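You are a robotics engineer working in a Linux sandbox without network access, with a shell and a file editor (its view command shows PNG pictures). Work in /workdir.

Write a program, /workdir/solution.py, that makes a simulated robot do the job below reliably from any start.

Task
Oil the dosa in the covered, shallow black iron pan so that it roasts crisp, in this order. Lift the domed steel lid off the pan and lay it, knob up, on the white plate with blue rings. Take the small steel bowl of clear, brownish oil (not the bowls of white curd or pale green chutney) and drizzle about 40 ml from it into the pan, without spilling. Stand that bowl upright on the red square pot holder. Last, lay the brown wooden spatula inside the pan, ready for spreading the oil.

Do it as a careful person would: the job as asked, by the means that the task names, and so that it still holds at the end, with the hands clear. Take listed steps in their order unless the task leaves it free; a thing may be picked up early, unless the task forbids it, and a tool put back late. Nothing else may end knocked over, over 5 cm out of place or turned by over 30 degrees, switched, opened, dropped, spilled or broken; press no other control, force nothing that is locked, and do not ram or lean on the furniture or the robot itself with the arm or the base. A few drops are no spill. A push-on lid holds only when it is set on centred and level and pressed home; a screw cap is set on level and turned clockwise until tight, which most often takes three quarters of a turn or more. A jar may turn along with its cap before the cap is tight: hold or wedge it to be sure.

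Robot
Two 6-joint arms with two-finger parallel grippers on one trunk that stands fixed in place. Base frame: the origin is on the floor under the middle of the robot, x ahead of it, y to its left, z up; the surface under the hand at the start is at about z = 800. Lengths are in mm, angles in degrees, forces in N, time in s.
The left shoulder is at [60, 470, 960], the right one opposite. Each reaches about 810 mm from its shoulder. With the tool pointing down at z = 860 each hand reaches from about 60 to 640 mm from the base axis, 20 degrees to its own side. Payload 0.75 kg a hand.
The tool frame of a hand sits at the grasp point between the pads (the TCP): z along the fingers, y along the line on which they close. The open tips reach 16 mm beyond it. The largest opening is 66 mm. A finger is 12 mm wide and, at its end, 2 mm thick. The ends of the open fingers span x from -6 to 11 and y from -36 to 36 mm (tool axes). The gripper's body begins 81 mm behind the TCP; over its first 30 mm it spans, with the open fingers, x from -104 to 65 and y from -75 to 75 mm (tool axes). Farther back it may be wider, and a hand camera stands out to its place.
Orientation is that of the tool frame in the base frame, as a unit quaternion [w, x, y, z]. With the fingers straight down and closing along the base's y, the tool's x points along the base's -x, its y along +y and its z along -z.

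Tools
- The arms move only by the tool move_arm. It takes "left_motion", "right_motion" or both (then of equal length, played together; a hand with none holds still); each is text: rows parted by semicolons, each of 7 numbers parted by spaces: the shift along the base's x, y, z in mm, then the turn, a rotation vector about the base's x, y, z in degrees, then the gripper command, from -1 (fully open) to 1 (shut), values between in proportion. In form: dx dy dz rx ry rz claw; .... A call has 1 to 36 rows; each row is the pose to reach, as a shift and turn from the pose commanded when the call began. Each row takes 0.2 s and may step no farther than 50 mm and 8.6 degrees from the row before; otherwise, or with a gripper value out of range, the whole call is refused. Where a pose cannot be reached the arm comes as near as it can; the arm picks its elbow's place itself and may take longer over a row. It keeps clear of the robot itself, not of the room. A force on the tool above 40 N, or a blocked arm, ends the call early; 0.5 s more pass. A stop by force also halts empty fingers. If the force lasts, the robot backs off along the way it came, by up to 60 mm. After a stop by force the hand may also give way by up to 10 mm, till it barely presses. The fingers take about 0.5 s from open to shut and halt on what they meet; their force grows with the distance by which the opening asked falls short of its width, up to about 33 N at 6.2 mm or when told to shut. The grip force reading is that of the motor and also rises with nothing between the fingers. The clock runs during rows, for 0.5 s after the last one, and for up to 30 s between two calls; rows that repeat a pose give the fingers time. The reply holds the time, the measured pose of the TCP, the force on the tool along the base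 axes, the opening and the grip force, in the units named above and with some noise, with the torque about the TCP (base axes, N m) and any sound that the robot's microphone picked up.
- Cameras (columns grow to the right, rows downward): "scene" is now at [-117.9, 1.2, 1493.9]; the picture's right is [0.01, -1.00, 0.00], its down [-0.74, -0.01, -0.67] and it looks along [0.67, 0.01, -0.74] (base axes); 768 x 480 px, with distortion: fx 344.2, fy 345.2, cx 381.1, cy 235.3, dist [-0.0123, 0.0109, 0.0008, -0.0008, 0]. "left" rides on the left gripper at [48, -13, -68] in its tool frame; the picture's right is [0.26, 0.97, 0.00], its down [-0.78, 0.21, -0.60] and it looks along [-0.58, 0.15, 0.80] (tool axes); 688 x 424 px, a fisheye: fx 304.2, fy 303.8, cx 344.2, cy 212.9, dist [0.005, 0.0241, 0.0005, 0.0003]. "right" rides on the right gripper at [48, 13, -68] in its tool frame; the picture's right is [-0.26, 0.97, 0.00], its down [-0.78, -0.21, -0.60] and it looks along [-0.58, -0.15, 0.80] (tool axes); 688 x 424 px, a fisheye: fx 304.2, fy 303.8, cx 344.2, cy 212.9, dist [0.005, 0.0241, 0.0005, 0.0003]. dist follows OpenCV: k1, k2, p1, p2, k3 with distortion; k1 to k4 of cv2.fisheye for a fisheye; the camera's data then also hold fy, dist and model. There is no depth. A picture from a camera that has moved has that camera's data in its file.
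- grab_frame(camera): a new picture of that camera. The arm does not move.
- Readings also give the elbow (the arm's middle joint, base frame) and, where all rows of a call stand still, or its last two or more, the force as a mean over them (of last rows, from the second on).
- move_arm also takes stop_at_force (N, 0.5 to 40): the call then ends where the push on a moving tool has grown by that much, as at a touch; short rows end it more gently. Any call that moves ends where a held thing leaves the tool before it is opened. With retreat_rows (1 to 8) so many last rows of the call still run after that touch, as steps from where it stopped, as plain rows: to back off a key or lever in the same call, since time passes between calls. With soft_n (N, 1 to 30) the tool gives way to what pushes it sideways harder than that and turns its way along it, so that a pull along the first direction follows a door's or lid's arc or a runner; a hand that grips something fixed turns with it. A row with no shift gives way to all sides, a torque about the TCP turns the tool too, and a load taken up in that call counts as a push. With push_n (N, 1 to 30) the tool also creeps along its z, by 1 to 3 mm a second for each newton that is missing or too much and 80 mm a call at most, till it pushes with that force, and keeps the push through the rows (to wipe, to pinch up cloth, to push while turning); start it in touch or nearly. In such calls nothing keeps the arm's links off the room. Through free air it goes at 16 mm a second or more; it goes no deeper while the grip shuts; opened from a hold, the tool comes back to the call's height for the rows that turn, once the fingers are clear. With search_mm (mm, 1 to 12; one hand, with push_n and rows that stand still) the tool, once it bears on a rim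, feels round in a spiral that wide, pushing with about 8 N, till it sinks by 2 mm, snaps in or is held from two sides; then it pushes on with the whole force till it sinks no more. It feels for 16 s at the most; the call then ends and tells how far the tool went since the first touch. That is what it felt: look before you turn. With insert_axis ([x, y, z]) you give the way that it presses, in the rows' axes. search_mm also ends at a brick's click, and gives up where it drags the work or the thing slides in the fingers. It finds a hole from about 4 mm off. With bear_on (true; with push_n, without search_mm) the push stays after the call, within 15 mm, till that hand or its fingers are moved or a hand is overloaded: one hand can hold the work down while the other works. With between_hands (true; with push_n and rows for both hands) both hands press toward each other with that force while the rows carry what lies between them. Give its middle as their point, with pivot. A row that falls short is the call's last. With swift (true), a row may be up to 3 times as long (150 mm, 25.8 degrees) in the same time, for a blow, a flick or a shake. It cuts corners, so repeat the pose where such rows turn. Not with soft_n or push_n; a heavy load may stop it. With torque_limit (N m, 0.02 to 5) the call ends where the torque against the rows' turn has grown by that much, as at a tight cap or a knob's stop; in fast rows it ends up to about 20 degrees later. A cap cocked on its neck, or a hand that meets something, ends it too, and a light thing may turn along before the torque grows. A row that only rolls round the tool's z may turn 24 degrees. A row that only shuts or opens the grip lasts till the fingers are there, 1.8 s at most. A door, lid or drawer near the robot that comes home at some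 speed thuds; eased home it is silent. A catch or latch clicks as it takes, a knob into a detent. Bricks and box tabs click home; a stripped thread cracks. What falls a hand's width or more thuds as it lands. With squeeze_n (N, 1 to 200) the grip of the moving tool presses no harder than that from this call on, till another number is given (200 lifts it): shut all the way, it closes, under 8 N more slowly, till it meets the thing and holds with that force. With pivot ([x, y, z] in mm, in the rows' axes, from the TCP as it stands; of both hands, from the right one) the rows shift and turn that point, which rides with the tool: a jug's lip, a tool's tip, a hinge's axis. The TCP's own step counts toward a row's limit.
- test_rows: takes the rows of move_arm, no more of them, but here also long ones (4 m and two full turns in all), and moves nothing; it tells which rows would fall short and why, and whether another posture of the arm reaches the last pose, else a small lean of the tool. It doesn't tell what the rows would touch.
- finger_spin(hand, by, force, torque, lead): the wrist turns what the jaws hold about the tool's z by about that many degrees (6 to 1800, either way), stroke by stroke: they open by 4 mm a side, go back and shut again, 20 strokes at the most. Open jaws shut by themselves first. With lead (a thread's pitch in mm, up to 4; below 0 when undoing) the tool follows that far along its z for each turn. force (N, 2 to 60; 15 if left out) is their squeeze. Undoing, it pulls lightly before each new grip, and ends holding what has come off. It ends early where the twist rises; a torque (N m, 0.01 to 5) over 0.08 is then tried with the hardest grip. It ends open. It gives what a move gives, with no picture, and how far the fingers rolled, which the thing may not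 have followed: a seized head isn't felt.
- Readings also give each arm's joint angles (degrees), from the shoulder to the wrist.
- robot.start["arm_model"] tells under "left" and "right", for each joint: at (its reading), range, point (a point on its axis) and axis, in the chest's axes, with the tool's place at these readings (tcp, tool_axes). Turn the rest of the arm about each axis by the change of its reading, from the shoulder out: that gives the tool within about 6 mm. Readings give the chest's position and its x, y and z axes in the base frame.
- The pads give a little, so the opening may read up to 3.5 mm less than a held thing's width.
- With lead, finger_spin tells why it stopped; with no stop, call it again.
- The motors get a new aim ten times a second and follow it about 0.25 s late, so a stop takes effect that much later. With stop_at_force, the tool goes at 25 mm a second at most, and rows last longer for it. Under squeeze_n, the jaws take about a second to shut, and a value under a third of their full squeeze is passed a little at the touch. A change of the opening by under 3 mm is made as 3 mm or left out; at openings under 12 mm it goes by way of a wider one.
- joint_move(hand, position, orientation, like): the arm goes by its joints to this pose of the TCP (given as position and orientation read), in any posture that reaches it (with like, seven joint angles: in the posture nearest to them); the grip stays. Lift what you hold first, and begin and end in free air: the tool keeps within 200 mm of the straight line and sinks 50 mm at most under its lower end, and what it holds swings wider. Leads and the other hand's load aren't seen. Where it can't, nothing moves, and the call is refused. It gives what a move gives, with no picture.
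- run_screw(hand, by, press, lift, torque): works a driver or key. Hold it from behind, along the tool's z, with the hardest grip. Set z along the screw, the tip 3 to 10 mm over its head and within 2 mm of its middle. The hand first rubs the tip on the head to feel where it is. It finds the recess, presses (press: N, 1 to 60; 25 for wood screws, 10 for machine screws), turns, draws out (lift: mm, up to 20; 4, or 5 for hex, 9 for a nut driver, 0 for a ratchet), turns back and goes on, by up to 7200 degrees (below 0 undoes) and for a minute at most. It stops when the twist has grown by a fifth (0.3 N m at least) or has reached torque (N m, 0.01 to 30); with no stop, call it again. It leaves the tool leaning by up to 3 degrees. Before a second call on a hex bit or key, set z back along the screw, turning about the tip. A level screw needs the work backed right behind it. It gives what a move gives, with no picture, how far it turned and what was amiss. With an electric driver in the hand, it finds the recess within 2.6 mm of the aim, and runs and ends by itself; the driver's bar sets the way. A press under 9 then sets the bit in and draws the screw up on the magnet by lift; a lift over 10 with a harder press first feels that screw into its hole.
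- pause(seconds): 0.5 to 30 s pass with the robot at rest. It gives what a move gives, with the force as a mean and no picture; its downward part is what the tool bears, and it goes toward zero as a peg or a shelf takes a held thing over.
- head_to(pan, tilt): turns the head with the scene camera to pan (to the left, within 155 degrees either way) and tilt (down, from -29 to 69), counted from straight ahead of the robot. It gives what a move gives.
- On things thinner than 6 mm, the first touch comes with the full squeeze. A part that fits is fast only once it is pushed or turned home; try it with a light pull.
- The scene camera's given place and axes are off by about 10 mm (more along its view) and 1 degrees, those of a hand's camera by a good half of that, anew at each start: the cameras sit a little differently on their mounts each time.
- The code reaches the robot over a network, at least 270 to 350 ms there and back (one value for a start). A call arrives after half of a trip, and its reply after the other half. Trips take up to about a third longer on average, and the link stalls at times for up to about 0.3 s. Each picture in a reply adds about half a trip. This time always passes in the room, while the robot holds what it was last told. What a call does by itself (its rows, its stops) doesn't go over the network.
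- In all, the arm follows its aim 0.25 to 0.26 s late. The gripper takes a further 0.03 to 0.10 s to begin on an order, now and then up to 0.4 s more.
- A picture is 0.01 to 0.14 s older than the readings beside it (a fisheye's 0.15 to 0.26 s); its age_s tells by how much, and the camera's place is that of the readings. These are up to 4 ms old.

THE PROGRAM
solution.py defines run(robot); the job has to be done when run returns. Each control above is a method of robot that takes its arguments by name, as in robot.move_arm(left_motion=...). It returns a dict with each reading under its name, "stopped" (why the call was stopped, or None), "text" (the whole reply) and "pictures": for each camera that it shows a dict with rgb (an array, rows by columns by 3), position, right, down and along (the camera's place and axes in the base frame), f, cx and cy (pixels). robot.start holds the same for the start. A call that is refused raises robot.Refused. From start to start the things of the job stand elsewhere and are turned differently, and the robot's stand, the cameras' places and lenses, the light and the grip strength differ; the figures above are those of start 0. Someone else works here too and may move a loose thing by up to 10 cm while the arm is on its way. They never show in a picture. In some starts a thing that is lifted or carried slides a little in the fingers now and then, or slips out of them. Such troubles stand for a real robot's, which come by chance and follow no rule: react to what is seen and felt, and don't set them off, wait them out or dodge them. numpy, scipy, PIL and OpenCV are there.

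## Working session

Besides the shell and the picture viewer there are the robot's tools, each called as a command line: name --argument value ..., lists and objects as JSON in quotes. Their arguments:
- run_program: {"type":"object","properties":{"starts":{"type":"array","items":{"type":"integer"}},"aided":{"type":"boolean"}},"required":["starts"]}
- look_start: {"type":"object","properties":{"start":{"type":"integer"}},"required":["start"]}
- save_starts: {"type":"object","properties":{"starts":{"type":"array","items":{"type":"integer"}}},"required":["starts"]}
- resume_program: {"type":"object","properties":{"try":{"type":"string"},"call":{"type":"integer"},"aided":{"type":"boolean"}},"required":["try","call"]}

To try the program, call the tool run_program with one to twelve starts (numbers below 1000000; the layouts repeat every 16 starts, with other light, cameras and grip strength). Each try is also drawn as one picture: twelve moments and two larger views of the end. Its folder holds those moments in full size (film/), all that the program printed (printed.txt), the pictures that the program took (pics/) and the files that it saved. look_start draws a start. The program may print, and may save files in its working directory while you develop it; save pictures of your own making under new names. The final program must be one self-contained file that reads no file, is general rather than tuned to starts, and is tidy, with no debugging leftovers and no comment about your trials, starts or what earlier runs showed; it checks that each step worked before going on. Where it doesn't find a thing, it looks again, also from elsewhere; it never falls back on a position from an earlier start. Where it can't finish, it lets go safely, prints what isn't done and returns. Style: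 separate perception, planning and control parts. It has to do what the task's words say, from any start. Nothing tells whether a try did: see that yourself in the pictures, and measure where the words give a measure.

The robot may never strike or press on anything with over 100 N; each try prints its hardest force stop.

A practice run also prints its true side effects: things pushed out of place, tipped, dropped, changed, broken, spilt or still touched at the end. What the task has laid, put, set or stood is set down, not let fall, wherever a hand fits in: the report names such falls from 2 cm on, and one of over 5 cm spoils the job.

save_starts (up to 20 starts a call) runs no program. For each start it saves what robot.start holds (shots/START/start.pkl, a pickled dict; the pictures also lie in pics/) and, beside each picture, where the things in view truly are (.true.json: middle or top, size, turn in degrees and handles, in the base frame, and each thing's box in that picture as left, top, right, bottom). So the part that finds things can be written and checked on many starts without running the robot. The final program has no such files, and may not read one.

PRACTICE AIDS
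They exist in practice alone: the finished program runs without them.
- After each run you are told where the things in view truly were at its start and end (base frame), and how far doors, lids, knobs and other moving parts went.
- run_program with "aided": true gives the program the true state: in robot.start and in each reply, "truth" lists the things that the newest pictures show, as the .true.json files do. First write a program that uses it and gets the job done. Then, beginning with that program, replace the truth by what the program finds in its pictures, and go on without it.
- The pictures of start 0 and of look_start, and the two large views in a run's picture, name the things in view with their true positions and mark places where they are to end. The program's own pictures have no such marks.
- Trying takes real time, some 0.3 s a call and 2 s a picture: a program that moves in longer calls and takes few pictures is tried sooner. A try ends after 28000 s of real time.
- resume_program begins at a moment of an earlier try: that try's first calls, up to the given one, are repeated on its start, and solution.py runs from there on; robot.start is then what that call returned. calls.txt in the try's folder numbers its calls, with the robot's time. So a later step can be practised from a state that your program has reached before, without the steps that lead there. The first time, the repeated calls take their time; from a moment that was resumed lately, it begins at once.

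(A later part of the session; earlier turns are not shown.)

```bash
cd /workdir; mkdir -p dev; python3 -c "
import json,glob,pickle,cv2,numpy as np
for s in range(16):
    seen={}
    for c in ['scene','left','right']:
        t=json.load(open(f'shots/{s}/pics/000_{c}.true.json'))
        for o in t['things']:
            seen.setdefault(o['name'],o)
    d=pickle.load(open(f'shots/{s}/start.pkl','rb'))
    p=d['pictures']['scene']
    print(s,[ (n.split()[-1],seen[n]['centre'][:2],seen[n]['yaw']) for n in ['steel pan lid','dinner plate','steel oil bowl','pot holder','wooden spatula'] if n in seen], d['left_position'],d['right_position'],d['head pan, tilt'],p['position'],p['f'])
for k in range(4):
    ims=[cv2.imread(f'shots/{s}/pics/000_scene.png') for s in range(4*k,4*k+4)]
    cv2.imwrite(f'dev/m{k}.png',np.vstack([np.hstack(ims[:2]),np.hstack(ims[2:])]))
"
```

```text
0 [('lid', [450.0, 50.0], -90.0), ('plate', [430.0, 370.0], -90.0), ('bowl', [738.0, -116.0], -90.0), ('holder', [478.0, -285.0], 89.0), ('spatula', [303.0, -297.0], -121.0)] [272.6, 99.1, 1072.8] [333.6, -118.7, 1029.1] [0.8, 47.8] [-1.1790e+02  1.2000e+00  1.4939e+03] 344.2
1 [('lid', [400.0, -50.0], -90.0), ('plate', [380.0, 270.0], -90.0), ('bowl', [688.0, -216.0], -90.0), ('holder', [411.0, -423.0], -96.0), ('spatula', [234.0, -386.0], 90.0)] [347.9, 67.6, 1028.2] [281.5, -215.3, 1124.4] [-5.2, 53.8] [-125.1   -7.4 1484.9] 385.0
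2 [('lid', [450.0, 0.0], -90.0), ('plate', [495.0, 400.0], -93.0), ('bowl', [738.0, -166.0], -90.0), ('holder', [471.0, -303.0], 54.0), ('spatula', [298.0, -419.0], -72.0)] [279.5, 77.5, 1089.4] [305.4, -179.2, 1090.6] [-0.3, 41.6] [-1.1180e+02 -5.0000e-01  1.5039e+03] 390.0
3 [('lid', [400.0, 0.0], -90.0), ('plate', [380.0, 320.0], -90.0), ('bowl', [688.0, -166.0], -90.0), ('holder', [429.0, -301.0], -88.0), ('spatula', [266.0, -354.0], -74.0)] [272.6, 99.6, 1084.5] [317.2, -158.2, 1029.4] [4.8, 46.3] [-116.7    7.6 1496.4] 351.2
4 [('lid', [400.0, 0.0], -90.0), ('plate', [380.0, 320.0], -90.0), ('bowl', [688.0, -166.0], -90.0), ('holder', [423.0, -318.0], -139.0), ('spatula', [260.0, -321.0], 93.0)] [273.7, 96.1, 1059.4] [352.2, -225.5, 1073.3] [6.3, 50.1] [-120.8    9.5 1490.5] 395.2
5 [('lid', [400.0, 0.0], -90.0), ('plate', [380.0, 320.0], -90.0), ('bowl', [688.0, -166.0], -90.0), ('holder', [419.0, -305.0], 54.0), ('spatula', [280.0, -329.0], -90.0)] [344.8, 81.5, 1028.3] [287.5, -206.3, 1108.3] [-9.6, 52.6] [-124.5  -13.8 1486.6] 292.9
6 [('lid', [400.0, 0.0], -90.0), ('plate', [380.0, 320.0], -90.0), ('bowl', [688.0, -166.0], -90.0), ('holder', [439.0, -277.0], -87.0), ('spatula', [287.0, -403.0], 79.0)] [349.0, 60.9, 1028.2] [367.1, -200.7, 1029.5] [2.6, 53.0] [-123.9    3.8 1486.1] 382.9
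7 [('lid', [400.0, 0.0], -90.0), ('plate', [380.0, 320.0], -90.0), ('bowl', [688.0, -166.0], -90.0), ('holder', [449.0, -381.0], 6.0), ('spatula', [271.0, -416.0], 103.0)] [285.6, 50.1, 1053.6] [359.5, -213.9, 1063.6] [2.2, 43.3] [-113.5    3.7 1501.2] 294.2
8 [('lid', [400.0, 0.0], -90.0), ('plate', [380.0, 320.0], -90.0), ('bowl', [688.0, -166.0], -90.0), ('holder', [444.0, -374.0], 85.0), ('spatula', [272.0, -348.0], 64.0)] [348.3, 64.1, 1027.7] [310.6, -170.6, 1079.3] [-8.5, 50.6] [-121.9  -12.7 1489.7] 327.2
9 [('lid', [400.0, 0.0], -90.0), ('plate', [380.0, 320.0], -90.0), ('bowl', [688.0, -166.0], -90.0), ('holder', [413.0, -335.0], -101.0), ('spatula', [280.0, -329.0], -90.0)] [337.2, 108.9, 1028.5] [456.7, -344.6, 1029.3] [7.3, 46.3] [-117.    11.6 1496.3] 318.8
10 [('lid', [400.0, 0.0], -90.0), ('plate', [450.0, 438.0], -90.0), ('bowl', [688.0, -166.0], -90.0), ('holder', [402.0, -418.0], -157.0), ('spatula', [244.0, -430.0], -84.0)] [275.9, 90.0, 1072.4] [361.1, -211.2, 1029.3] [1.2, 48.7] [-118.8    1.8 1492.6] 317.6
11 [('lid', [400.0, 50.0], -90.0), ('plate', [450.0, 410.0], 88.0), ('bowl', [688.0, -116.0], -90.0), ('holder', [417.0, -275.0], -117.0), ('spatula', [235.0, -301.0], -103.0)] [264.1, 120.3, 1071.1] [324.9, -140.5, 1028.9] [6.8, 55.7] [-127.7    9.4 1482.2] 355.3
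12 [('lid', [400.0, 0.0], -90.0), ('plate', [380.0, 320.0], -90.0), ('bowl', [688.0, -166.0], -90.0), ('holder', [440.0, -300.0], -90.0), ('spatula', [269.0, -364.0], -72.0)] [339.4, 102.0, 1029.3] [383.8, -270.3, 1064.4] [-7.4, 42.3] [-113.2  -12.1 1502.8] 353.8
13 [('lid', [400.0, 50.0], -90.0), ('plate', [380.0, 370.0], -90.0), ('bowl', [688.0, -116.0], -90.0), ('holder', [419.0, -252.0], -150.0), ('spatula', [236.0, -394.0], 75.0)] [275.8, 90.1, 1083.4] [367.0, -200.3, 1029.0] [-5.3, 51.9] [-122.8   -7.8 1487.7] 391.5
14 [('lid', [400.0, -50.0], -90.0), ('plate', [380.0, 270.0], -90.0), ('bowl', [688.0, -216.0], -90.0), ('holder', [437.0, -429.0], 163.0), ('spatula', [256.0, -470.0], 66.0)] [289.2, 27.8, 1078.7] [313.1, -278.0, 1118.9] [-7.3, 52.6] [-124.   -10.6 1486.7] 306.3
15 [('lid', [400.0, 50.0], -90.0), ('plate', [380.0, 370.0], -90.0), ('bowl', [688.0, -116.0], -90.0), ('holder', [392.0, -246.0], 156.0), ('spatula', [226.0, -210.0], 96.0)] [263.9, 121.1, 1089.8] [336.0, -110.7, 1028.5] [4.6, 59.4] [-132.2    6.  1477.3] 322.4
```

View /workdir/dev/m0.png

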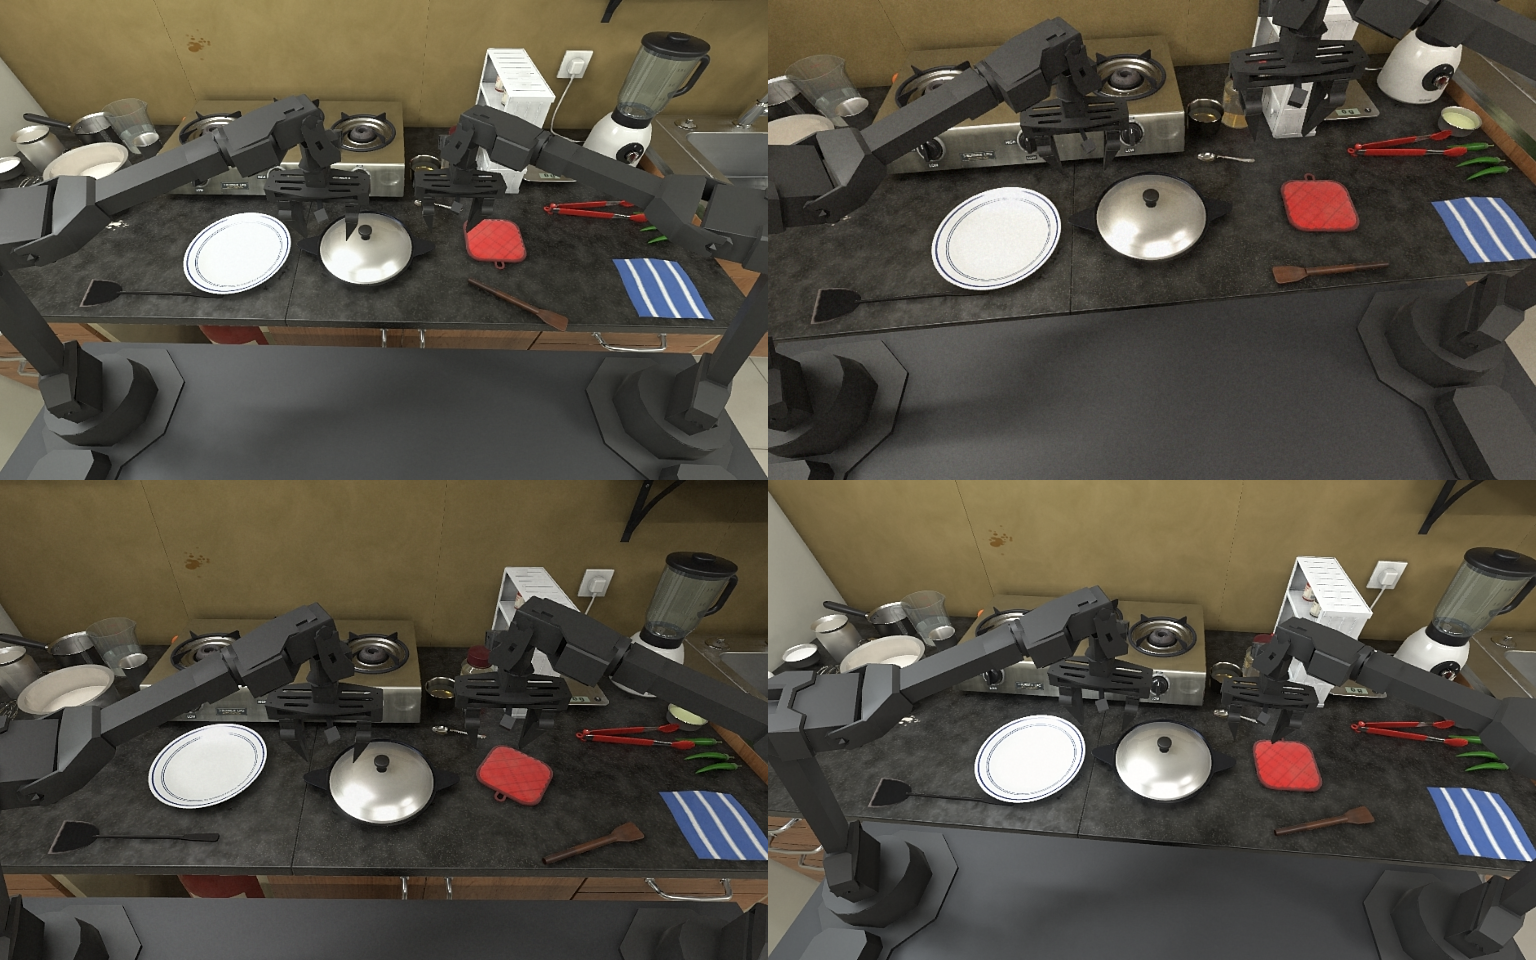

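View /workdir/dev/m2.png

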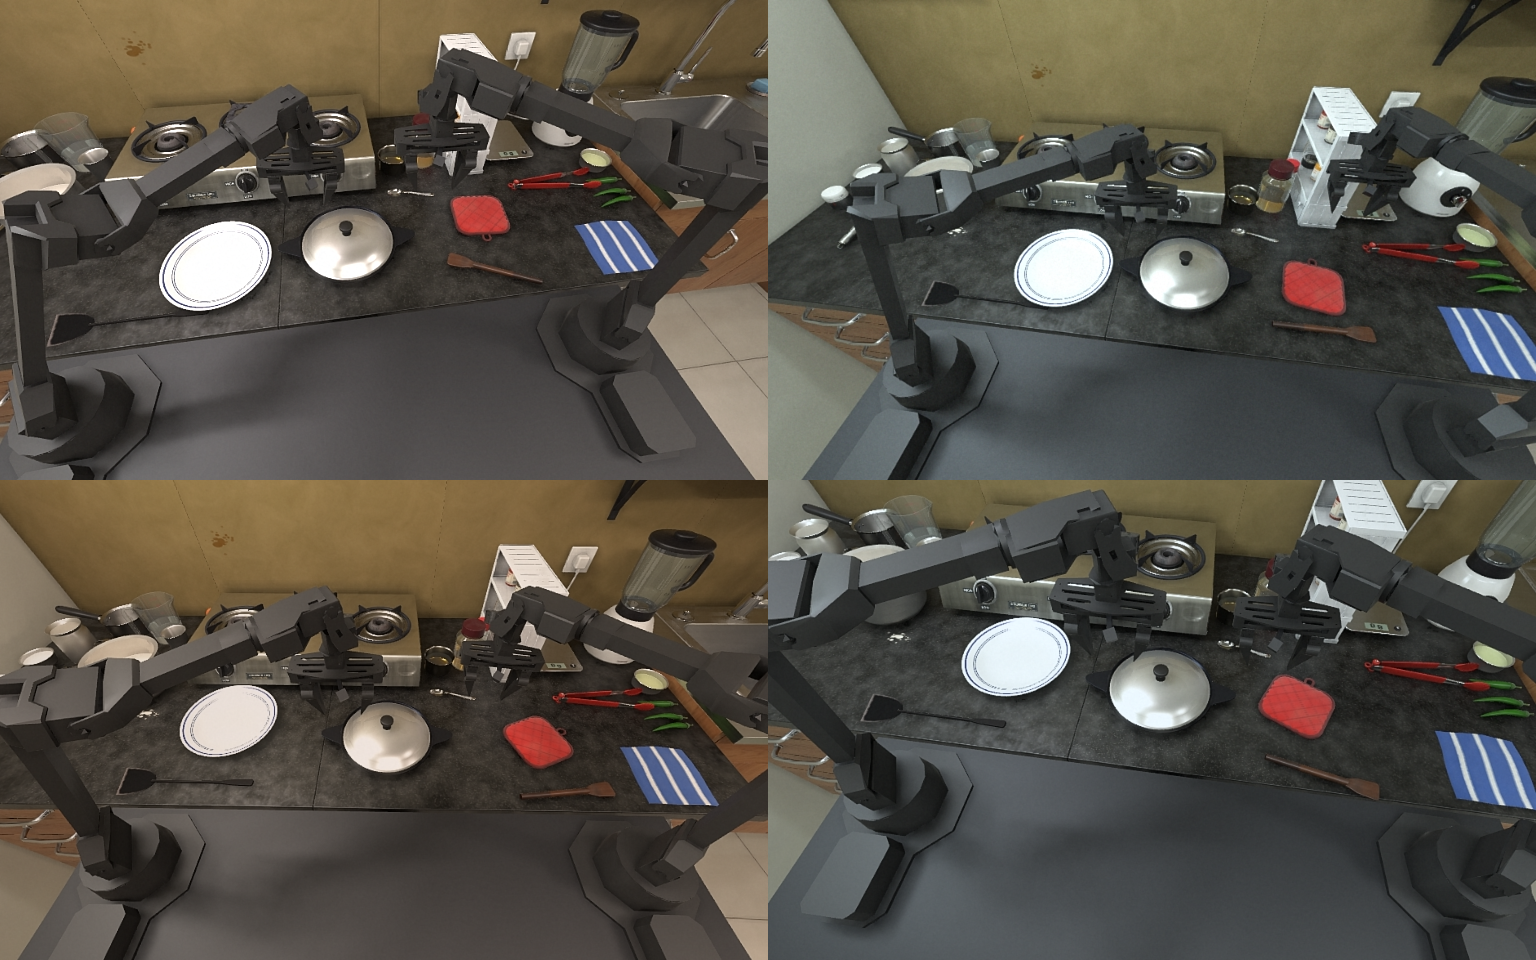

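```bash
cd /workdir; cat > dev/base.py <<'EOF'
import numpy as np, cv2
from scipy.spatial.transform import Rotation as Rot
def unit(v):
    v=np.asarray(v,float); return v/np.linalg.norm(v)
def qmat(q): return Rot.from_quat([q[1],q[2],q[3],q[0]]).as_matrix()
def rvec(v): return Rot.from_rotvec(np.radians(v)).as_matrix()
def tool_frame(heading,lean,roll=0):
    """fingers lean from straight down toward heading"""
    R0=np.diag([-1.,1,-1])
    return rvec([0,0,heading])@rvec([0,-lean,0])@R0@rvec([0,0,roll])
class Arm:
    def __init__(s,start,hand):
        m=start['arm_model'][hand]; idx=[0,1,3,4,5,6]
        c=np.array(start['chest position'])
        s.at=np.array(m['at'])[idx]; s.rng=np.array(m['range'])[idx]
        s.pt=np.array(m['point'])[idx]+c; s.ax=np.array([unit(m['axis'][i]) for i in idx])
        s.tcp=np.array(m['tcp'])+c; s.R=np.array(m['tool_axes']).T
    def fk(s,q,full=False):
        R=np.eye(3);t=np.zeros(3);P=[];A=[]
        for i in range(6):
            P.append(R@s.pt[i]+t);A.append(R@s.ax[i])
            Ri=rvec(s.ax[i]*(q[i]-s.at[i]))
            t=t+R@(s.pt[i]-Ri@s.pt[i]);R=R@Ri
        if full: return R@s.tcp+t,R@s.R,np.array(P),np.array(A)
        return R@s.tcp+t,R@s.R
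    def ik(s,p,R,q0,n=60):
        q=np.array(q0,float)
        for _ in range(n):
            pc,Rc,P,A=s.fk(q,True)
            e=np.r_[p-pc,200*Rot.from_matrix(R@Rc.T).as_rotvec()]
            if np.linalg.norm(e)<0.05:break
            J=np.vstack([np.cross(A,pc-P).T,200*A.T])
            dq=J.T@np.linalg.solve(J@J.T+100*np.eye(6),e)
            dq*=min(1,0.3/np.abs(dq).max())
            q=np.clip(q+np.degrees(dq),s.rng[:,0],s.rng[:,1])
        return q,np.linalg.norm(e)
class Ctl:
    def __init__(s,robot):
        s.r=robot; s.last=robot.start; s.grip={'left':-1,'right':-1}
    def pose(s,h): return np.array(s.last[h+'_position']),qmat(s.last[h+'_orientation'])
    def rows(s,h,p,R,g,step,astep):
        p0,R0=s.pose(h)
        d=np.asarray(p,float)-p0; w=np.degrees(Rot.from_matrix(R@R0.T).as_rotvec())
        return d,w,max(1,int(np.ceil(max(np.linalg.norm(d)/step,np.linalg.norm(w)/astep))))
    def go(s,step=30,astep=6,kw={},**t):
        pl={h:s.rows(h,v[0],v[1],None,step,astep) for h,v in t.items()}
        n=min(36,max(v[2] for v in pl.values()))
        a={}
        for h,(d,w,_) in pl.items():
            if len(t[h])>2: s.grip[h]=t[h][2]
            a[h+'_motion']=';'.join(' '.join('%.2f'%x for x in [*(d*k/n),*(w*k/n),s.grip[h]]) for k in range(1,n+1))
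        s.last=s.r.move_arm(**a,**kw)
        for h in t:
            p,R=s.pose(h)
            print('go',h,'t',s.last['time'],np.round(t[h][0]),'err',np.round(p-t[h][0],1),np.round(np.degrees(Rot.from_matrix(R@t[h][1].T).as_rotvec()),1),'F',s.last[h+'_ft_force'],'w',s.last[h+'_grip_width'],s.last[h+'_grasp_force'],'q',s.last[h+'_joint angles'],s.last['stopped'],list(s.last.get('pictures',{})))
        return s.last
EOF
cat > dev/t_ik.py <<'EOF'
import sys,pickle; sys.path.insert(0,'dev')
from base import *
d=pickle.load(open('shots/0/start.pkl','rb'))
for h in ['left','right']:
    a=Arm(d,h); print(a.fk(a.at)); 
    print(np.linalg.norm(np.diff(a.pt,axis=0),axis=1), np.linalg.norm(a.tcp-a.pt[4]))
a=Arm(d,'right')
for c in [(688,-166),(738,-116),(738,-166)]:
  for hd in [0,15,30,45,60,75]:
    for side in [1,-1]:
        out=[]
        for lean in [20,30,40,50,60]:
            n=np.array([-np.sin(np.radians(hd)),np.cos(np.radians(hd))])*side
            p=np.r_[np.array(c)+46*n,852]
            q,e=a.ik(p,tool_frame(hd,lean),a.at)
            out.append('%3.0f/%4.0f'%(e,q[2]))
        print(c,hd,side,out)
print(a.ik(np.array([260,-470,805]),tool_frame(90,0),a.at))
print(a.ik(np.array([230,-400,805]),tool_frame(90,0),a.at))
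print(a.ik(np.array([400,0,820]),tool_frame(55,15),a.at))
EOF
python3 dev/t_ik.py
```

```text
(array([ 272.5,   99. , 1072.8]), array([[-1.    ,  0.002 , -0.0056],
       [ 0.002 ,  0.9999,  0.0107],
       [ 0.0056,  0.0107, -0.9999]]))
[ 48.1        305.84018703 199.9747234  100.01204927 104.70811812] 199.71464643335506
(array([ 333.7, -118.8, 1029.1]), array([[-1.    , -0.0019, -0.0066],
       [-0.0019,  1.    , -0.0081],
       [ 0.0066, -0.0081, -0.9999]]))
[ 48.         305.85267695 199.99662497 100.03774288 104.80691771] 199.8121367685158
(688, -166) 0 1 [' 76/   2', ' 97/  19', ' 75/  14', '  0/  37', '  0/  48']
(688, -166) 0 -1 [' 57/  22', '  0/  36', '  0/  54', '  0/  65', '  0/  72']
(688, -166) 15 1 [' 82/  19', ' 91/  12', '  0/  40', '  0/  55', '  0/  64']
(688, -166) 15 -1 [' 41/  25', '  0/  33', '  0/  53', '  0/  65', '  0/  73']
(688, -166) 30 1 [' 54/  23', '  0/  28', '  0/  51', '  0/  64', '  0/  72']
(688, -166) 30 -1 [' 55/   2', ' 27/  12', '  0/  46', '  0/  60', '  0/  68']
(688, -166) 45 1 [' 28/   3', '  0/  36', '  0/  54', '  0/  66', '  0/  73']
(688, -166) 45 -1 [' 64/   4', ' 95/  19', '  0/  28', '  0/  47', '  0/  57']
(688, -166) 60 1 [' 72/  19', '  0/  35', '  0/  52', '  0/  62', '  0/  68']
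(688, -166) 60 -1 [' 60/  10', ' 80/  23', ' 44/   6', ' 72/  14', '  0/  32']
(688, -166) 75 1 [' 27/   2', '  0/  22', '  0/  42', '  0/  51', '  0/  57']
(688, -166) 75 -1 ['106/  19', ' 95/   2', ' 75/   8', ' 97/   3', '180/  19']
(738, -116) 0 1 ['117/   6', '103/   7', ' 94/   9', '164/  19', '149/  26']
(738, -116) 0 -1 ['100/  20', '107/  19', '107/  22', ' 68/  15', '  0/  36']
(738, -116) 15 1 ['101/   7', ' 84/   8', '135/  19', '116/  26', ' 82/  14']
(738, -116) 15 -1 ['109/  19', '111/  19', ' 82/  26', ' 45/  18', '  0/  41']
(738, -116) 30 1 ['105/   2', '115/  19', '109/  22', ' 78/  12', '  0/  36']
(738, -116) 30 -1 ['117/  19', ' 97/  23', ' 85/   2', '153/   2', '  0/  31']
(738, -116) 45 1 ['107/  19', ' 79/  25', ' 51/   2', ' 40/  19', '  0/  41']
(738, -116) 45 -1 ['115/  22', '126/  19', '103/   4', '160/  19', '184/   2']
(738, -116) 60 1 [' 93/   2', ' 71/   6', '104/  22', ' 95/  13', '  0/  31']
(738, -116) 60 -1 ['116/  26', '127/   2', '146/  19', '160/  20', '197/  19']
(738, -116) 75 1 [' 79/   7', '101/  20', ' 83/   4', '113/  25', '176/   2']
(738, -116) 75 -1 ['146/   2', '133/   5', '157/  19', '156/   2', '201/  19']
(738, -166) 0 1 [' 90/   8', ' 72/  10', '131/  19', '115/  26', '167/   2']
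(738, -166) 0 -1 [' 92/  19', ' 83/  22', ' 51/  13', '  0/  41', '  0/  52']
(738, -166) 15 1 ['107/  19', '109/  19', ' 99/  23', ' 24/  22', '  0/  42']
(738, -166) 15 -1 [' 97/  19', ' 70/  25', ' 74/  13', '  0/  41', '  0/  53']
(738, -166) 30 1 [' 98/  19', ' 79/  23', ' 90/  14', '  0/  40', '  0/  52']
(738, -166) 30 -1 [' 79/  25', ' 83/   2', ' 34/   7', '  0/  28', '  0/  45']
(738, -166) 45 1 [' 60/  26', ' 59/   3', ' 49/  13', '  0/  42', '  0/  53']
(738, -166) 45 -1 ['106/   2', ' 90/   4', '129/  19', ' 86/   5', ' 68/  20']
(738, -166) 60 1 [' 67/   5', ' 92/  20', ' 34/   2', '  0/  33', '  0/  45']
(738, -166) 60 -1 ['119/   2', ' 93/   8', '114/  23', '102/   7', ' 85/   2']
(738, -166) 75 1 [' 89/  19', ' 72/   2', '113/  20', ' 58/   2', ' 67/  20']
(738, -166) 75 -1 ['128/   4', '138/  19', '134/   2', '132/   5', '162/   2']
(array([ 4.50921084e-02, -2.51675861e+00,  1.51689913e+02, -9.71835400e-02,
        3.08298086e+01, -8.99264341e+01]), np.float64(0.006442291159373998))
(array([ 2.24160471e+01, -5.00461635e+00,  1.54826547e+02, -9.10600715e-02,
        3.01992337e+01, -6.75603051e+01]), np.float64(0.0042225232467781575))
(array([54.03441998, 44.6186194 , 68.71492825,  0.31794726, 51.71769825,
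       -1.18348035]), np.float64(0.0036000560753213346))
```

```bash
cd /workdir; cat > dev/e1.py <<'EOF'
def run(robot):
    c=Ctl(robot)
    print(robot.start.keys())
    print(robot.start.get('truth'))
    T={o['name']:o for o in robot.start['truth']}
    lid=np.array(T['steel pan lid']['centre'])
    bowl=np.r_[lid[:2]+[288,-166],862]
    # hands aside
    c.go(left=([250,330,1080],tool_frame(-30,0)),right=([300,-330,1080],tool_frame(30,0)))
    print(c.last['text'])
    r=robot.grab_frame(camera='scene'); print(r.keys(), r['text'])
    # right over the bowl
    c.go(right=(bowl+[-90,-40,170],tool_frame(25,20)))
    c.go(right=(bowl+[-50,-20,100],tool_frame(25,30)))
    c.go(right=(bowl+[-70,-30,90],tool_frame(25,55)))
    c.go(right=([350,-250,1000],tool_frame(0,0)))
    c.go(right=([350,-250,1000],tool_frame(0,0,90)))
    c.go(right=([300,-330,1080],tool_frame(30,0)))
    c.go(left=([lid[0]-20,lid[1]+20,990],tool_frame(-50,15)))
    c.go(left=([lid[0],lid[1],920],tool_frame(-50,20)))
    c.go(left=([lid[0],lid[1],920],tool_frame(-50,20)))
    c.go(left=([lid[0]-70,lid[1]+80,920],tool_frame(-50,45)))
    print(c.last['text'])
EOF
cat dev/base.py dev/e1.py > solution.py
```

```text
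(no output)
```

run_program --starts '[3]' --aided true

```text
start 3: the program ran to its end; ended at 29 s after 12 calls; force stops 0; side effects: none; picture: runs/002_start3/film.png
truly, at the start (base frame, mm): steel pan lid middle [400.0, 0.0, 852.0], turned -90.0 degrees; dinner plate middle [380.0, 320.0, 812.0], turned -90.0 degrees; steel oil bowl middle [688.0, -166.0, 831.0], turned -90.0 degrees; iron dosa pan middle [400.0, 0.0, 813.0], turned -90.0 degrees; pot holder middle [429.0, -301.0, 806.0], turned -88.0 degrees; wooden spatula middle [266.0, -354.0, 807.0], turned -74.0 degrees; oil spoon middle [565.0, -200.0, 807.0], turned 82.0 degrees; right burner knob middle [588.0, 26.0, 881.0], turned to 0.0 degrees (shut 0.0, open 170.0); middle burner knob middle [588.0, 257.0, 881.0], turned to 0.0 degrees (shut 0.0, open 170.0); lid middle [722.0, -263.0, 940.0], turned -72.0 degrees; lid middle [685.0, -395.0, 957.0], turned 180.0 degrees
truly, at the end (base frame, mm): steel pan lid middle [400.0, 0.0, 852.0], turned -90.0 degrees; dinner plate middle [380.0, 320.0, 812.0], turned -90.0 degrees; steel oil bowl middle [688.0, -166.0, 831.0], turned -90.0 degrees; iron dosa pan middle [400.0, 0.0, 813.0], turned -90.0 degrees; pot holder middle [429.0, -301.0, 806.0], turned -88.0 degrees; wooden spatula middle [266.0, -354.0, 807.0], turned -74.0 degrees; right burner knob middle [588.0, 26.0, 881.0], turned to 0.0 degrees (shut 0.0, open 170.0); middle burner knob middle [588.0, 257.0, 881.0], turned to 0.0 degrees (shut 0.0, open 170.0); oil spoon middle [565.0, -200.0, 807.0], turned 82.0 degrees; lid middle [685.0, -395.0, 957.0], turned 180.0 degrees; cinnamon jar middle [685.0, -395.0, 923.0], turned 180.0 degrees; iron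 turner middle [260.0, 491.0, 804.0], turned -90.0 degrees; burner head middle [778.0, 27.0, 913.0], turned -90.0 degrees; drip tray middle [778.0, 27.0, 905.0], turned -70.0 degrees; low pan support middle [778.0, 27.0, 925.0], turned -45.0 degrees; lid middle [722.0, -263.0, 940.0], turned -72.0 degrees
truly, parts that move: right burner knob turns from 0 (shut) to 170 (open) degrees: 0 at the start, 0 to 0 on the way, 0 at the end; middle burner knob turns from 0 (shut) to 170 (open) degrees: 0 at the start, 0 to 0 on the way, 0 at the end; left burner knob turns from 0 (shut) to 170 (open) degrees: 0 at the start, 0 to 0 on the way, 0 at the end
9.9]
chest axes: [[1.0, 0.0, 0.0], [0.0, 1.0, 0.0], [0.0, 0.0, 1.0]]
head pan, tilt: [4.8, 46.3]
dict_keys(['stopped', 'text', 'taken', 'truth', 'pictures']) taken
go right t 5.8 [ 598. -206. 1032.] err [-6.4 -3.8 -2.3] [-0.   0.2  0.3] F [-24.9, -11.5, -10.0] w 65.9 0.0 q [26.2, 37.3, 0.0, 42.1, -0.3, 80.8, 0.8] None []
go right t 7.3 [ 638. -186.  962.] err [ 3.1 -1.6  4.5] [ 0.1 -0.2 -0.3] F [4.4, 1.6, 6.7] w 65.9 0.1 q [26.1, 42.1, 0.0, 48.7, -0.9, 59.0, 1.7] None []
go right t 9.1 [ 618. -196.  952.] err [ -0.2   0.3 -24.4] [-1.   1.9 -0.6] F [17.3, 9.4, -4.3] w 65.9 0.0 q [26.8, 29.4, 0.0, 89.3, -12.7, 8.7, 13.8] None []
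go right t 12.0 [ 350 -250 1000] err [ 4.  3. 16.] [-0.7 -2.1  0.2] F [9.9, 6.1, -0.5] w 65.9 0.1 q [38.2, 1.6, 0.0, 96.5, -1.8, 80.8, 38.2] None []
go right t 16.0 [ 350 -250 1000] err [-3.9 -0.2  8.9] [-1.8 -0.8  0.3] F [0.3, 0.6, 1.5] w 65.9 0.2 q [38.5, 1.4, 0.0, 98.2, -1.8, 80.8, 128.5] None []
go right t 20.8 [ 300 -330 1080] err [ 2.1  0.5 -7.4] [-1.   2.8 -0.7] F [-0.3, 1.3, -8.9] w 65.9 0.0 q [29.8, -13.1, 0.0, 101.8, 0.5, 94.1, 0.5] None []
go left t 24.1 [380.  20. 990.] err [-3.   4.6 -1.4] [-0.2 -0.1  0.2] F [-10.9, 15.6, -4.8] w 65.9 0.1 q [55.0, 28.4, 0.0, 64.4, -1.3, 72.1, 5.4] None []
go left t 25.5 [400.   0. 920.] err [-0.8 -3.   4.1] [-0.2 -0.1 -0.1] F [0.4, -3.5, 5.4] w 65.9 0.0 q [54.9, 34.6, 0.0, 67.2, -1.8, 58.0, 5.4] None []
go left t 26.5 [400.   0. 920.] err [-0.4 -0.6 -3.4] [-0.1 -0.2 -0.1] F [2.5, -5.5, 4.4] w 65.9 0.1 q [54.8, 34.6, 0.0, 68.7, -2.1, 56.6, 5.4] None []
go left t 28.4 [330.  80. 920.] err [  3.9  -0.5 -11.4] [1.4 0.8 0.8] F [7.8, -12.0, -5.3] w 65.9 0.0 q [57.4, 9.8, 0.0, 119.9, -38.4, 9.3, 43.8] None []
time: 28.4
left_position: [333.9, 79.5, 908.6]
left_orientation: [0.337, 0.387, 0.844, -0.152]
left_ft_force: [7.8, -12.0, -5.3]
left_ft_torque: [0.16, 0.02, 0.1]
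left_grip_width: 65.9
left_grasp_force: 0.0
left_joint angles: [57.4, 9.8, 0.0, 119.9, -38.4, 9.3, 43.8]
left_elbow: [119.0, 376.9, 1245.0]
right_position: [301.9, -329.5, 1075.0]
right_orientation: [-0.022, -0.254, 0.967, -0.001]
right_ft_force: [6.1, 3.2, -1.6]
right_ft_torque: [-0.07, 0.0, -0.03]
right_grip_width: 65.9
right_grasp_force: 0.0
right_joint angles: [29.8, -13.4, 0.0, 101.6, 0.5, 94.3, 0.2]
right_elbow: [50.1, -475.9, 1266.1]
left joints allow a turn about the tool's z of: [220.0, -130.0]
chest position: [-0.1, -0.0, 959.9]
chest axes: [[1.0, 0.0, 0.0], [0.0, 1.0, 0.0], [0.0, 0.0, 1.0]]
head pan, tilt: [4.8, 46.3]
```

```bash
cd /workdir; ls -R runs/002_start3 | head -40; cat runs/002_start3/calls.txt | cut -c1-200; head -c 5000 runs/002_start3/printed.txt
```

```text
runs/002_start3:
calls.txt
film
film.png
pics
printed.txt
solution.py

runs/002_start3/film:
00_0s.png
01_0s.png
02_3s.png
03_3s.png
04_9s.png
05_9s.png
06_16s.png
07_16s.png
08_24s.png
09_24s.png
10_29s.png
11_29s.png

runs/002_start3/pics:
000_left.json
000_left.png
000_right.json
000_right.png
000_scene.json
000_scene.png
002_scene.json
002_scene.png
1 2.3 s move_arm
2 2.6 s grab_frame
3 5.8 s move_arm
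4 7.3 s move_arm
5 9.1 s move_arm
6 12.0 s move_arm
7 16.0 s move_arm
8 20.8 s move_arm
9 24.1 s move_arm
10 25.5 s move_arm
11 26.5 s move_arm
12 28.4 s move_arm
dict_keys(['stopped', 'text', 'time', 'left_position', 'left_orientation', 'left_ft_force', 'left_ft_torque', 'left_grip_width', 'left_grasp_force', 'left_joint angles', 'left_elbow', 'right_position', 'right_orientation', 'right_ft_force', 'right_ft_torque', 'right_grip_width', 'right_grasp_force', 'right_joint angles', 'right_elbow', 'chest position', 'chest axes', 'head pan, tilt', 'truth', 'pictures', 'arm_model'])
[{'name': 'steel pan lid', 'centre': [400.0, 0.0, 852.0], 'size': [232.0, 232.0, 64.0], 'yaw': -90.0, 'tilt': 0, 'foot_top_z': [820.0, 884.0]}, {'name': 'dinner plate', 'centre': [380.0, 320.0, 812.0], 'size': [260.0, 260.0, 24.0], 'yaw': -90.0, 'tilt': 0, 'foot_top_z': [800.0, 824.0]}, {'name': 'steel oil bowl', 'centre': [688.0, -166.0, 831.0], 'size': [96.0, 94.0, 62.0], 'yaw': -90.0, 'tilt': 0, 'foot_top_z': [800.0, 862.0]}, {'name': 'iron dosa pan', 'centre': [400.0, 0.0, 813.0], 'size': [351.0, 251.0, 26.0], 'yaw': -90.0, 'tilt': 0, 'foot_top_z': [800.0, 826.0]}, {'name': 'pot holder', 'centre': [429.0, -301.0, 806.0], 'size': [142.0, 161.0, 12.0], 'yaw': -88.0, 'tilt': 0, 'foot_top_z': [800.0, 812.0]}, {'name': 'wooden spatula', 'centre': [266.0, -354.0, 807.0], 'size': [227.0, 39.0, 15.0], 'yaw': -74.0, 'tilt': 0, 'foot_top_z': [800.0, 815.0]}, {'name': 'oil spoon', 'centre': [565.0, -200.0, 807.0], 'size': [140.0, 29.0, 14.0], 'yaw': 82.0, 'tilt': 0, 'foot_top_z': [800.0, 814.0], 'handles': [[562.0, -219.0, 807.0]]}, {'name': 'right burner knob', 'centre': [588.0, 26.0, 881.0], 'handles': [[576.0, 26.0, 886.0]], 'moves': 'turns', 'axis': [-0.91, 0.0, 0.42], 'pivot': [599.0, 26.0, 876.0],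 'now': 0.0, 'shut_open': [0.0, 170.0]}, {'name': 'middle burner knob', 'centre': [588.0, 257.0, 881.0], 'handles': [[576.0, 257.0, 886.0]], 'moves': 'turns', 'axis': [-0.91, 0.0, 0.42], 'pivot': [599.0, 257.0, 876.0], 'now': 0.0, 'shut_open': [0.0, 170.0]}, {'name': 'lid', 'centre': [722.0, -263.0, 940.0], 'size': [70.0, 70.0, 25.0], 'yaw': -72.0, 'tilt': 0, 'foot_top_z': [927.0, 952.0]}, {'name': 'lid', 'centre': [685.0, -395.0, 957.0], 'size': [36.0, 36.0, 18.0], 'yaw': 180.0, 'tilt': 0, 'foot_top_z': [948.0, 966.0]}]
go left t 2.3 [ 250  330 1080] err [ 2.3 -1.5  3.2] [-0.5  0.8 -0. ] F [8.6, -5.6, 4.6] w 65.9 0.1 q [35.6, -22.3, 0.0, 108.0, 0.9, 94.8, 5.6] None []
go right t 2.3 [ 300 -330 1080] err [3.4 3.  0.6] [0.5 0.7 0. ] F [10.3, 7.7, 5.1] w 65.9 0.1 q [29.9, -14.2, 0.0, 101.4, 0.8, 93.2, -0.1] None []
time: 2.3
left_position: [252.3, 328.5, 1083.2]
left_orientation: [-0.006, 0.259, 0.966, -0.006]
left_ft_force: [8.6, -5.6, 4.6]
left_ft_torque: [-0.14, -0.3, 0.04]
left_grip_width: 65.9
left_grasp_force: 0.1
left_joint angles: [35.6, -22.3, 0.0, 108.0, 0.9, 94.8, 5.6]
left_elbow: [12.1, 504.1, 1260.0]
right_position: [303.4, -327.0, 1080.6]
right_orientation: [-0.005, -0.259, 0.966, 0.006]
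right_ft_force: [10.3, 7.7, 5.1]
right_ft_torque: [0.08, -0.35, -0.02]
right_grip_width: 65.9
right_grasp_force: 0.1
right_joint angles: [29.9, -14.2, 0.0, 101.4, 0.8, 93.2, -0.1]
right_elbow: [46.0, -478.0, 1265.0]
left joints allow a turn about the tool's z of: [180.0, -170.0]
right joints allow a turn about the tool's z of: [170.0, -170.0]
chest position: [-0.1, -0.0, 959.9]
chest axes: [[1.0, 0.0, 0.0], [0.0, 1.0, 0.0], [0.0, 0.0, 1.0]]
head pan, tilt: [4.8, 46.3]
dict_keys(['stopped', 'text', 'taken', 'truth', 'pictures']) taken
go right t 5.8 [ 598. -206. 1032.] err [-6.4 -3.8 -2.3] [-0.   0.2  0.3] F [-24.9, -11.5, -10.0] w 65.9 0.0 q [26.2, 37.3, 0.0, 42.1, -0.3, 80.8, 0.8] None []
go right t 7.3 [ 638. -186.  962.] err [ 3.1 -1.6  4.5] [ 0.1 -0.2 -0.3] F [4.4, 1.6, 6.7] w 65.9 0.1 q [26.1, 42.1, 0.0, 48.7, -0.9, 59.0, 1.7] None []
go right t 9.1 [ 618. -196.  952.] err [ -0.2   0.3 -24.4] [-1.   1.9 -0.6] F [17.3, 9.4, -4.3] w 65.9 0.0 q [26.8, 29.4, 0.0, 89.3, -12.7, 8.7, 13.8] None []
go right t 12.0 [ 350 -250 1000] err [ 4.  3. 16.] [-0.7 -2.1  0.2] F [9.9, 6.1, -0.5] w 65.9 0.1 q [38.2, 1.6, 0.0, 96.5, -1.8, 80.8, 38.2] None []
go right t 16.0 [ 350 -250 1000] err [-3.9 -0.2  8.9] [-1.8 -0.8  0.3] F [0.3, 0.6, 1.5] w 65.9 0.2 q [38.5, 1.4, 0.0, 98.2, -1.8, 80.8, 128.5] None []
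go right t 20.8 [ 300 -330 1080] err [ 2.1  0.5 -7.4] [-1.   2.8 -0.7] F [-0.3, 1.3, -8.9] w 65.9 0.0 q [29.8, -13.1, 0.0, 101.8, 0.5, 94.1, 0.5] None []
go left t 24.1 [380.  20. 990.] err [-3.   4.6 -1.4] [-0.2 -0.1  0.2] F [-10.9, 15.6, -4.8] w 65.9 0.1 q [55.0, 28.4, 0.0, 64.4, -1.3, 72.1, 5.4] None []
go left t 25.5 [400.   0. 920.] err [-0.8 -3.   4.1] [-0.2 -0.1 -0.1] F [0.4, -3.5, 5.4] w 65.9 0.0 q [54.9, 34.6, 0.0, 67.2, -1.8, 58.0, 5.4] None []
go left t 26.5 [400.   0. 920.] err [-0.4 -0.6 -3.4] [-0.1 -0.2 -0.1] F [2.5, -5.5, 4.4] w 65.9 0.1 q [54.8, 34.6, 0.0, 68.7, -2.1, 56.6, 5.4] None []
go left t 28.4 [330.  80. 920.] err [  3.9  -0.5 -11.4] [1.4 0.8 0.8] F [7.8, -12.0, -5.3] w 65.9 0.0 q [57.4, 9.8, 0.0, 119.9, -38.4, 9.3, 43.8] None []
time: 28.4
left_position: [333.9, 79.5, 908.6]
left_orientation: [0
```

View /workdir/runs/002_start3/film.png

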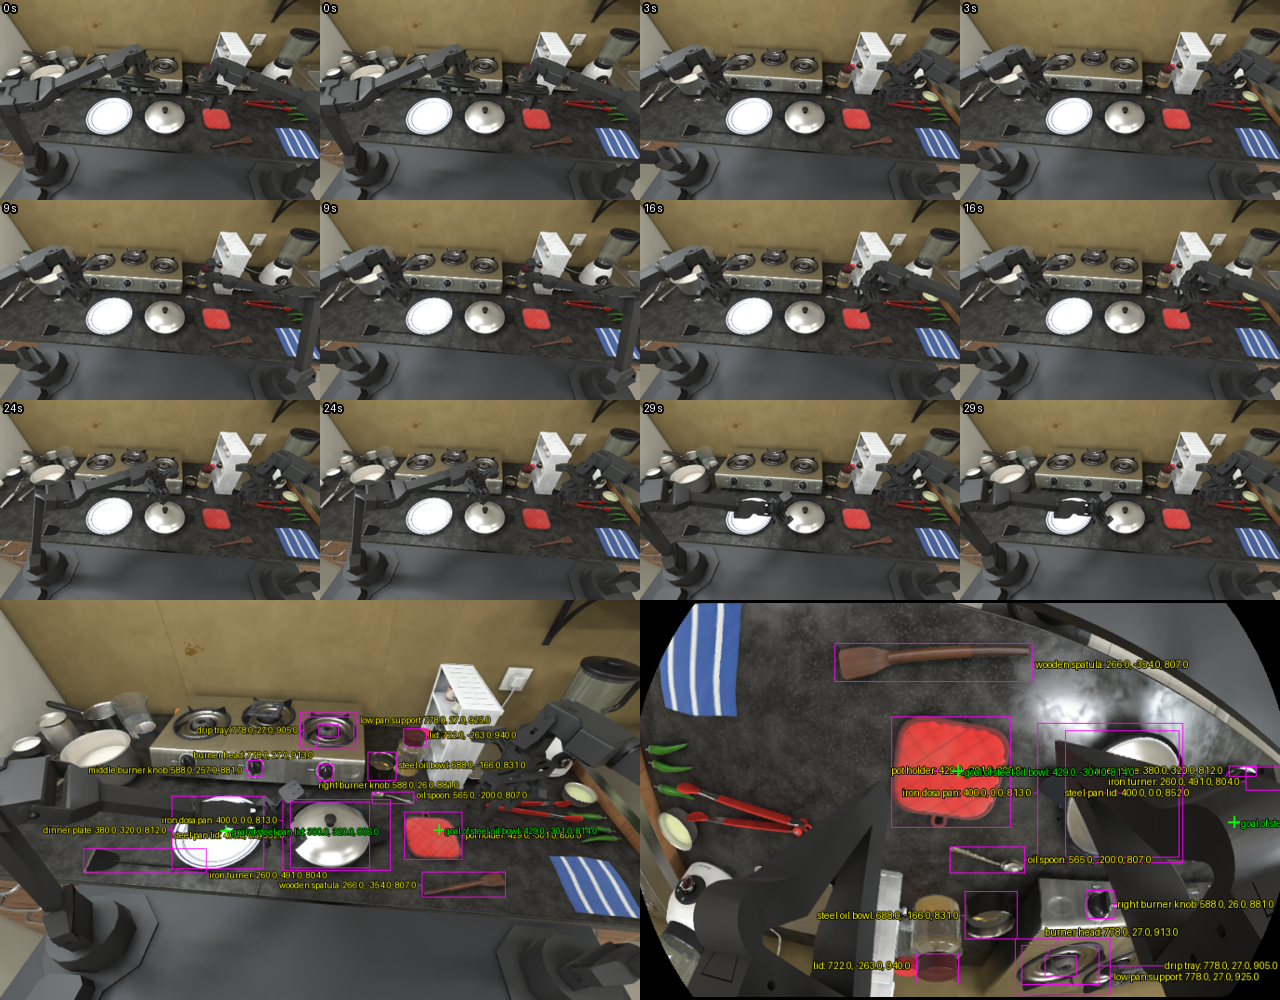

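```bash
cd /workdir; python3 - <<'EOF'
s=open('dev/base.py').read()
i=s.index('class Ctl')
s=s[:i]+'''class Ctl:
    def __init__(s,robot):
        s.r=robot; s.last=robot.start; s.grip={'left':-1,'right':-1}
        s.cmd={h:s.pose(h) for h in s.grip}
    def pose(s,h): return np.array(s.last[h+'_position']),qmat(s.last[h+'_orientation'])
    def rows(s,h,p,R,g,step,astep):
        p0,R0=s.cmd[h]
        d=np.asarray(p,float)-p0; w=np.degrees(Rot.from_matrix(R@R0.T).as_rotvec())
        return d,w,max(1,int(np.ceil(max(np.linalg.norm(d)/step,np.linalg.norm(w)/astep))))
    def pic(s,cam):
        r=s.r.grab_frame(camera=cam); s.truth=r.get('truth'); return r['pictures'][cam]
    def go(s,step=30,astep=6,hold=0,kw={},**t):
        pl={h:s.rows(h,v[0],v[1],None,step,astep) for h,v in t.items()}
        n=min(36-hold,max(v[2] for v in pl.values()))
        a={}
        for h,(d,w,_) in pl.items():
            if len(t[h])>2: s.grip[h]=t[h][2]
            a[h+'_motion']=';'.join(' '.join('%.2f'%x for x in [*(d*k/n),*(w*k/n),s.grip[h]]) for k in list(range(1,n+1))+[n]*hold)
        s.last=s.r.move_arm(**a,**kw)
        for h in t:
            p,R=s.pose(h)
            s.cmd[h]=(np.array(t[h][0],float),t[h][1])
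            print('go',h,'t',s.last['time'],np.round(t[h][0]),'err',np.round(p-t[h][0],1),np.round(np.degrees(Rot.from_matrix(R@t[h][1].T).as_rotvec()),1),'F',s.last[h+'_ft_force'],'w',s.last[h+'_grip_width'],s.last[h+'_grasp_force'],'q',s.last[h+'_joint angles'],s.last['stopped'])
        return s.last
'''
open('dev/base.py','w').write(s)
EOF
cat > dev/e1.py <<'EOF'
def run(robot):
    c=Ctl(robot)
    T={o['name']:o for o in robot.start['truth']}
    lid=np.array(T['steel pan lid']['centre'])
    bowl=np.r_[lid[:2]+[288,-166],862]
    c.go(left=([250,330,1080],tool_frame(-30,0)),right=([300,-330,1080],tool_frame(30,0)))
    c.pic('scene')
    c.go(right=(bowl+[-90,-40,170],tool_frame(25,20))); c.pic('right')
    c.go(right=(bowl+[-50,-20,100],tool_frame(25,25))); c.pic('right')
    c.go(right=(bowl+[-40,-20,50],tool_frame(25,35))); c.pic('right')
    c.go(right=(bowl+[-60,-30,60],tool_frame(25,55))); c.pic('right'); c.pic('scene')
    c.go(right=([380,-120,1000],tool_frame(0,0)))
    c.go(right=([380,-120,1000],tool_frame(90,0)),left=([300,200,1050],tool_frame(-75,50)))
    c.pic('left');c.pic('scene')
    c.go(right=([380,-120,1000],tool_frame(15,0)))
    c.pic('left')
    c.go(right=([300,-330,1080],tool_frame(30,0)))
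    c.go(left=([lid[0]-20,lid[1]+20,990],tool_frame(-50,15))); c.pic('left')
    c.go(left=([lid[0],lid[1],920],tool_frame(-50,20))); c.pic('left')
    c.go(left=([lid[0]-60,lid[1]+70,915],tool_frame(-50,45))); c.pic('left')
    c.go(left=([lid[0],lid[1],920],tool_frame(-50,20)))
    c.go(step=10,left=([lid[0],lid[1],875],tool_frame(-50,20))); c.pic('left')
    c.go(hold=3,left=([lid[0],lid[1],875],tool_frame(-50,20),1)); c.pic('left')
    c.go(step=15,left=([lid[0],lid[1],960],tool_frame(-50,20))); c.pic('left');c.pic('scene')
    c.go(left=([380,320,960],tool_frame(-25,20))); c.pic('left');c.pic('scene')
    c.go(right=([360,-60,960],tool_frame(55,0))); c.pic('right')
    c.go(step=10,left=([380,320,870],tool_frame(-25,20))); c.pic('left')
    print(c.truth)
    c.go(hold=3,left=([380,320,870],tool_frame(-25,20),-1))
    c.go(left=([380,320,980],tool_frame(-25,20))); c.pic('left')
EOF
cat dev/base.py dev/e1.py > solution.py
```

```text
(no output)
```

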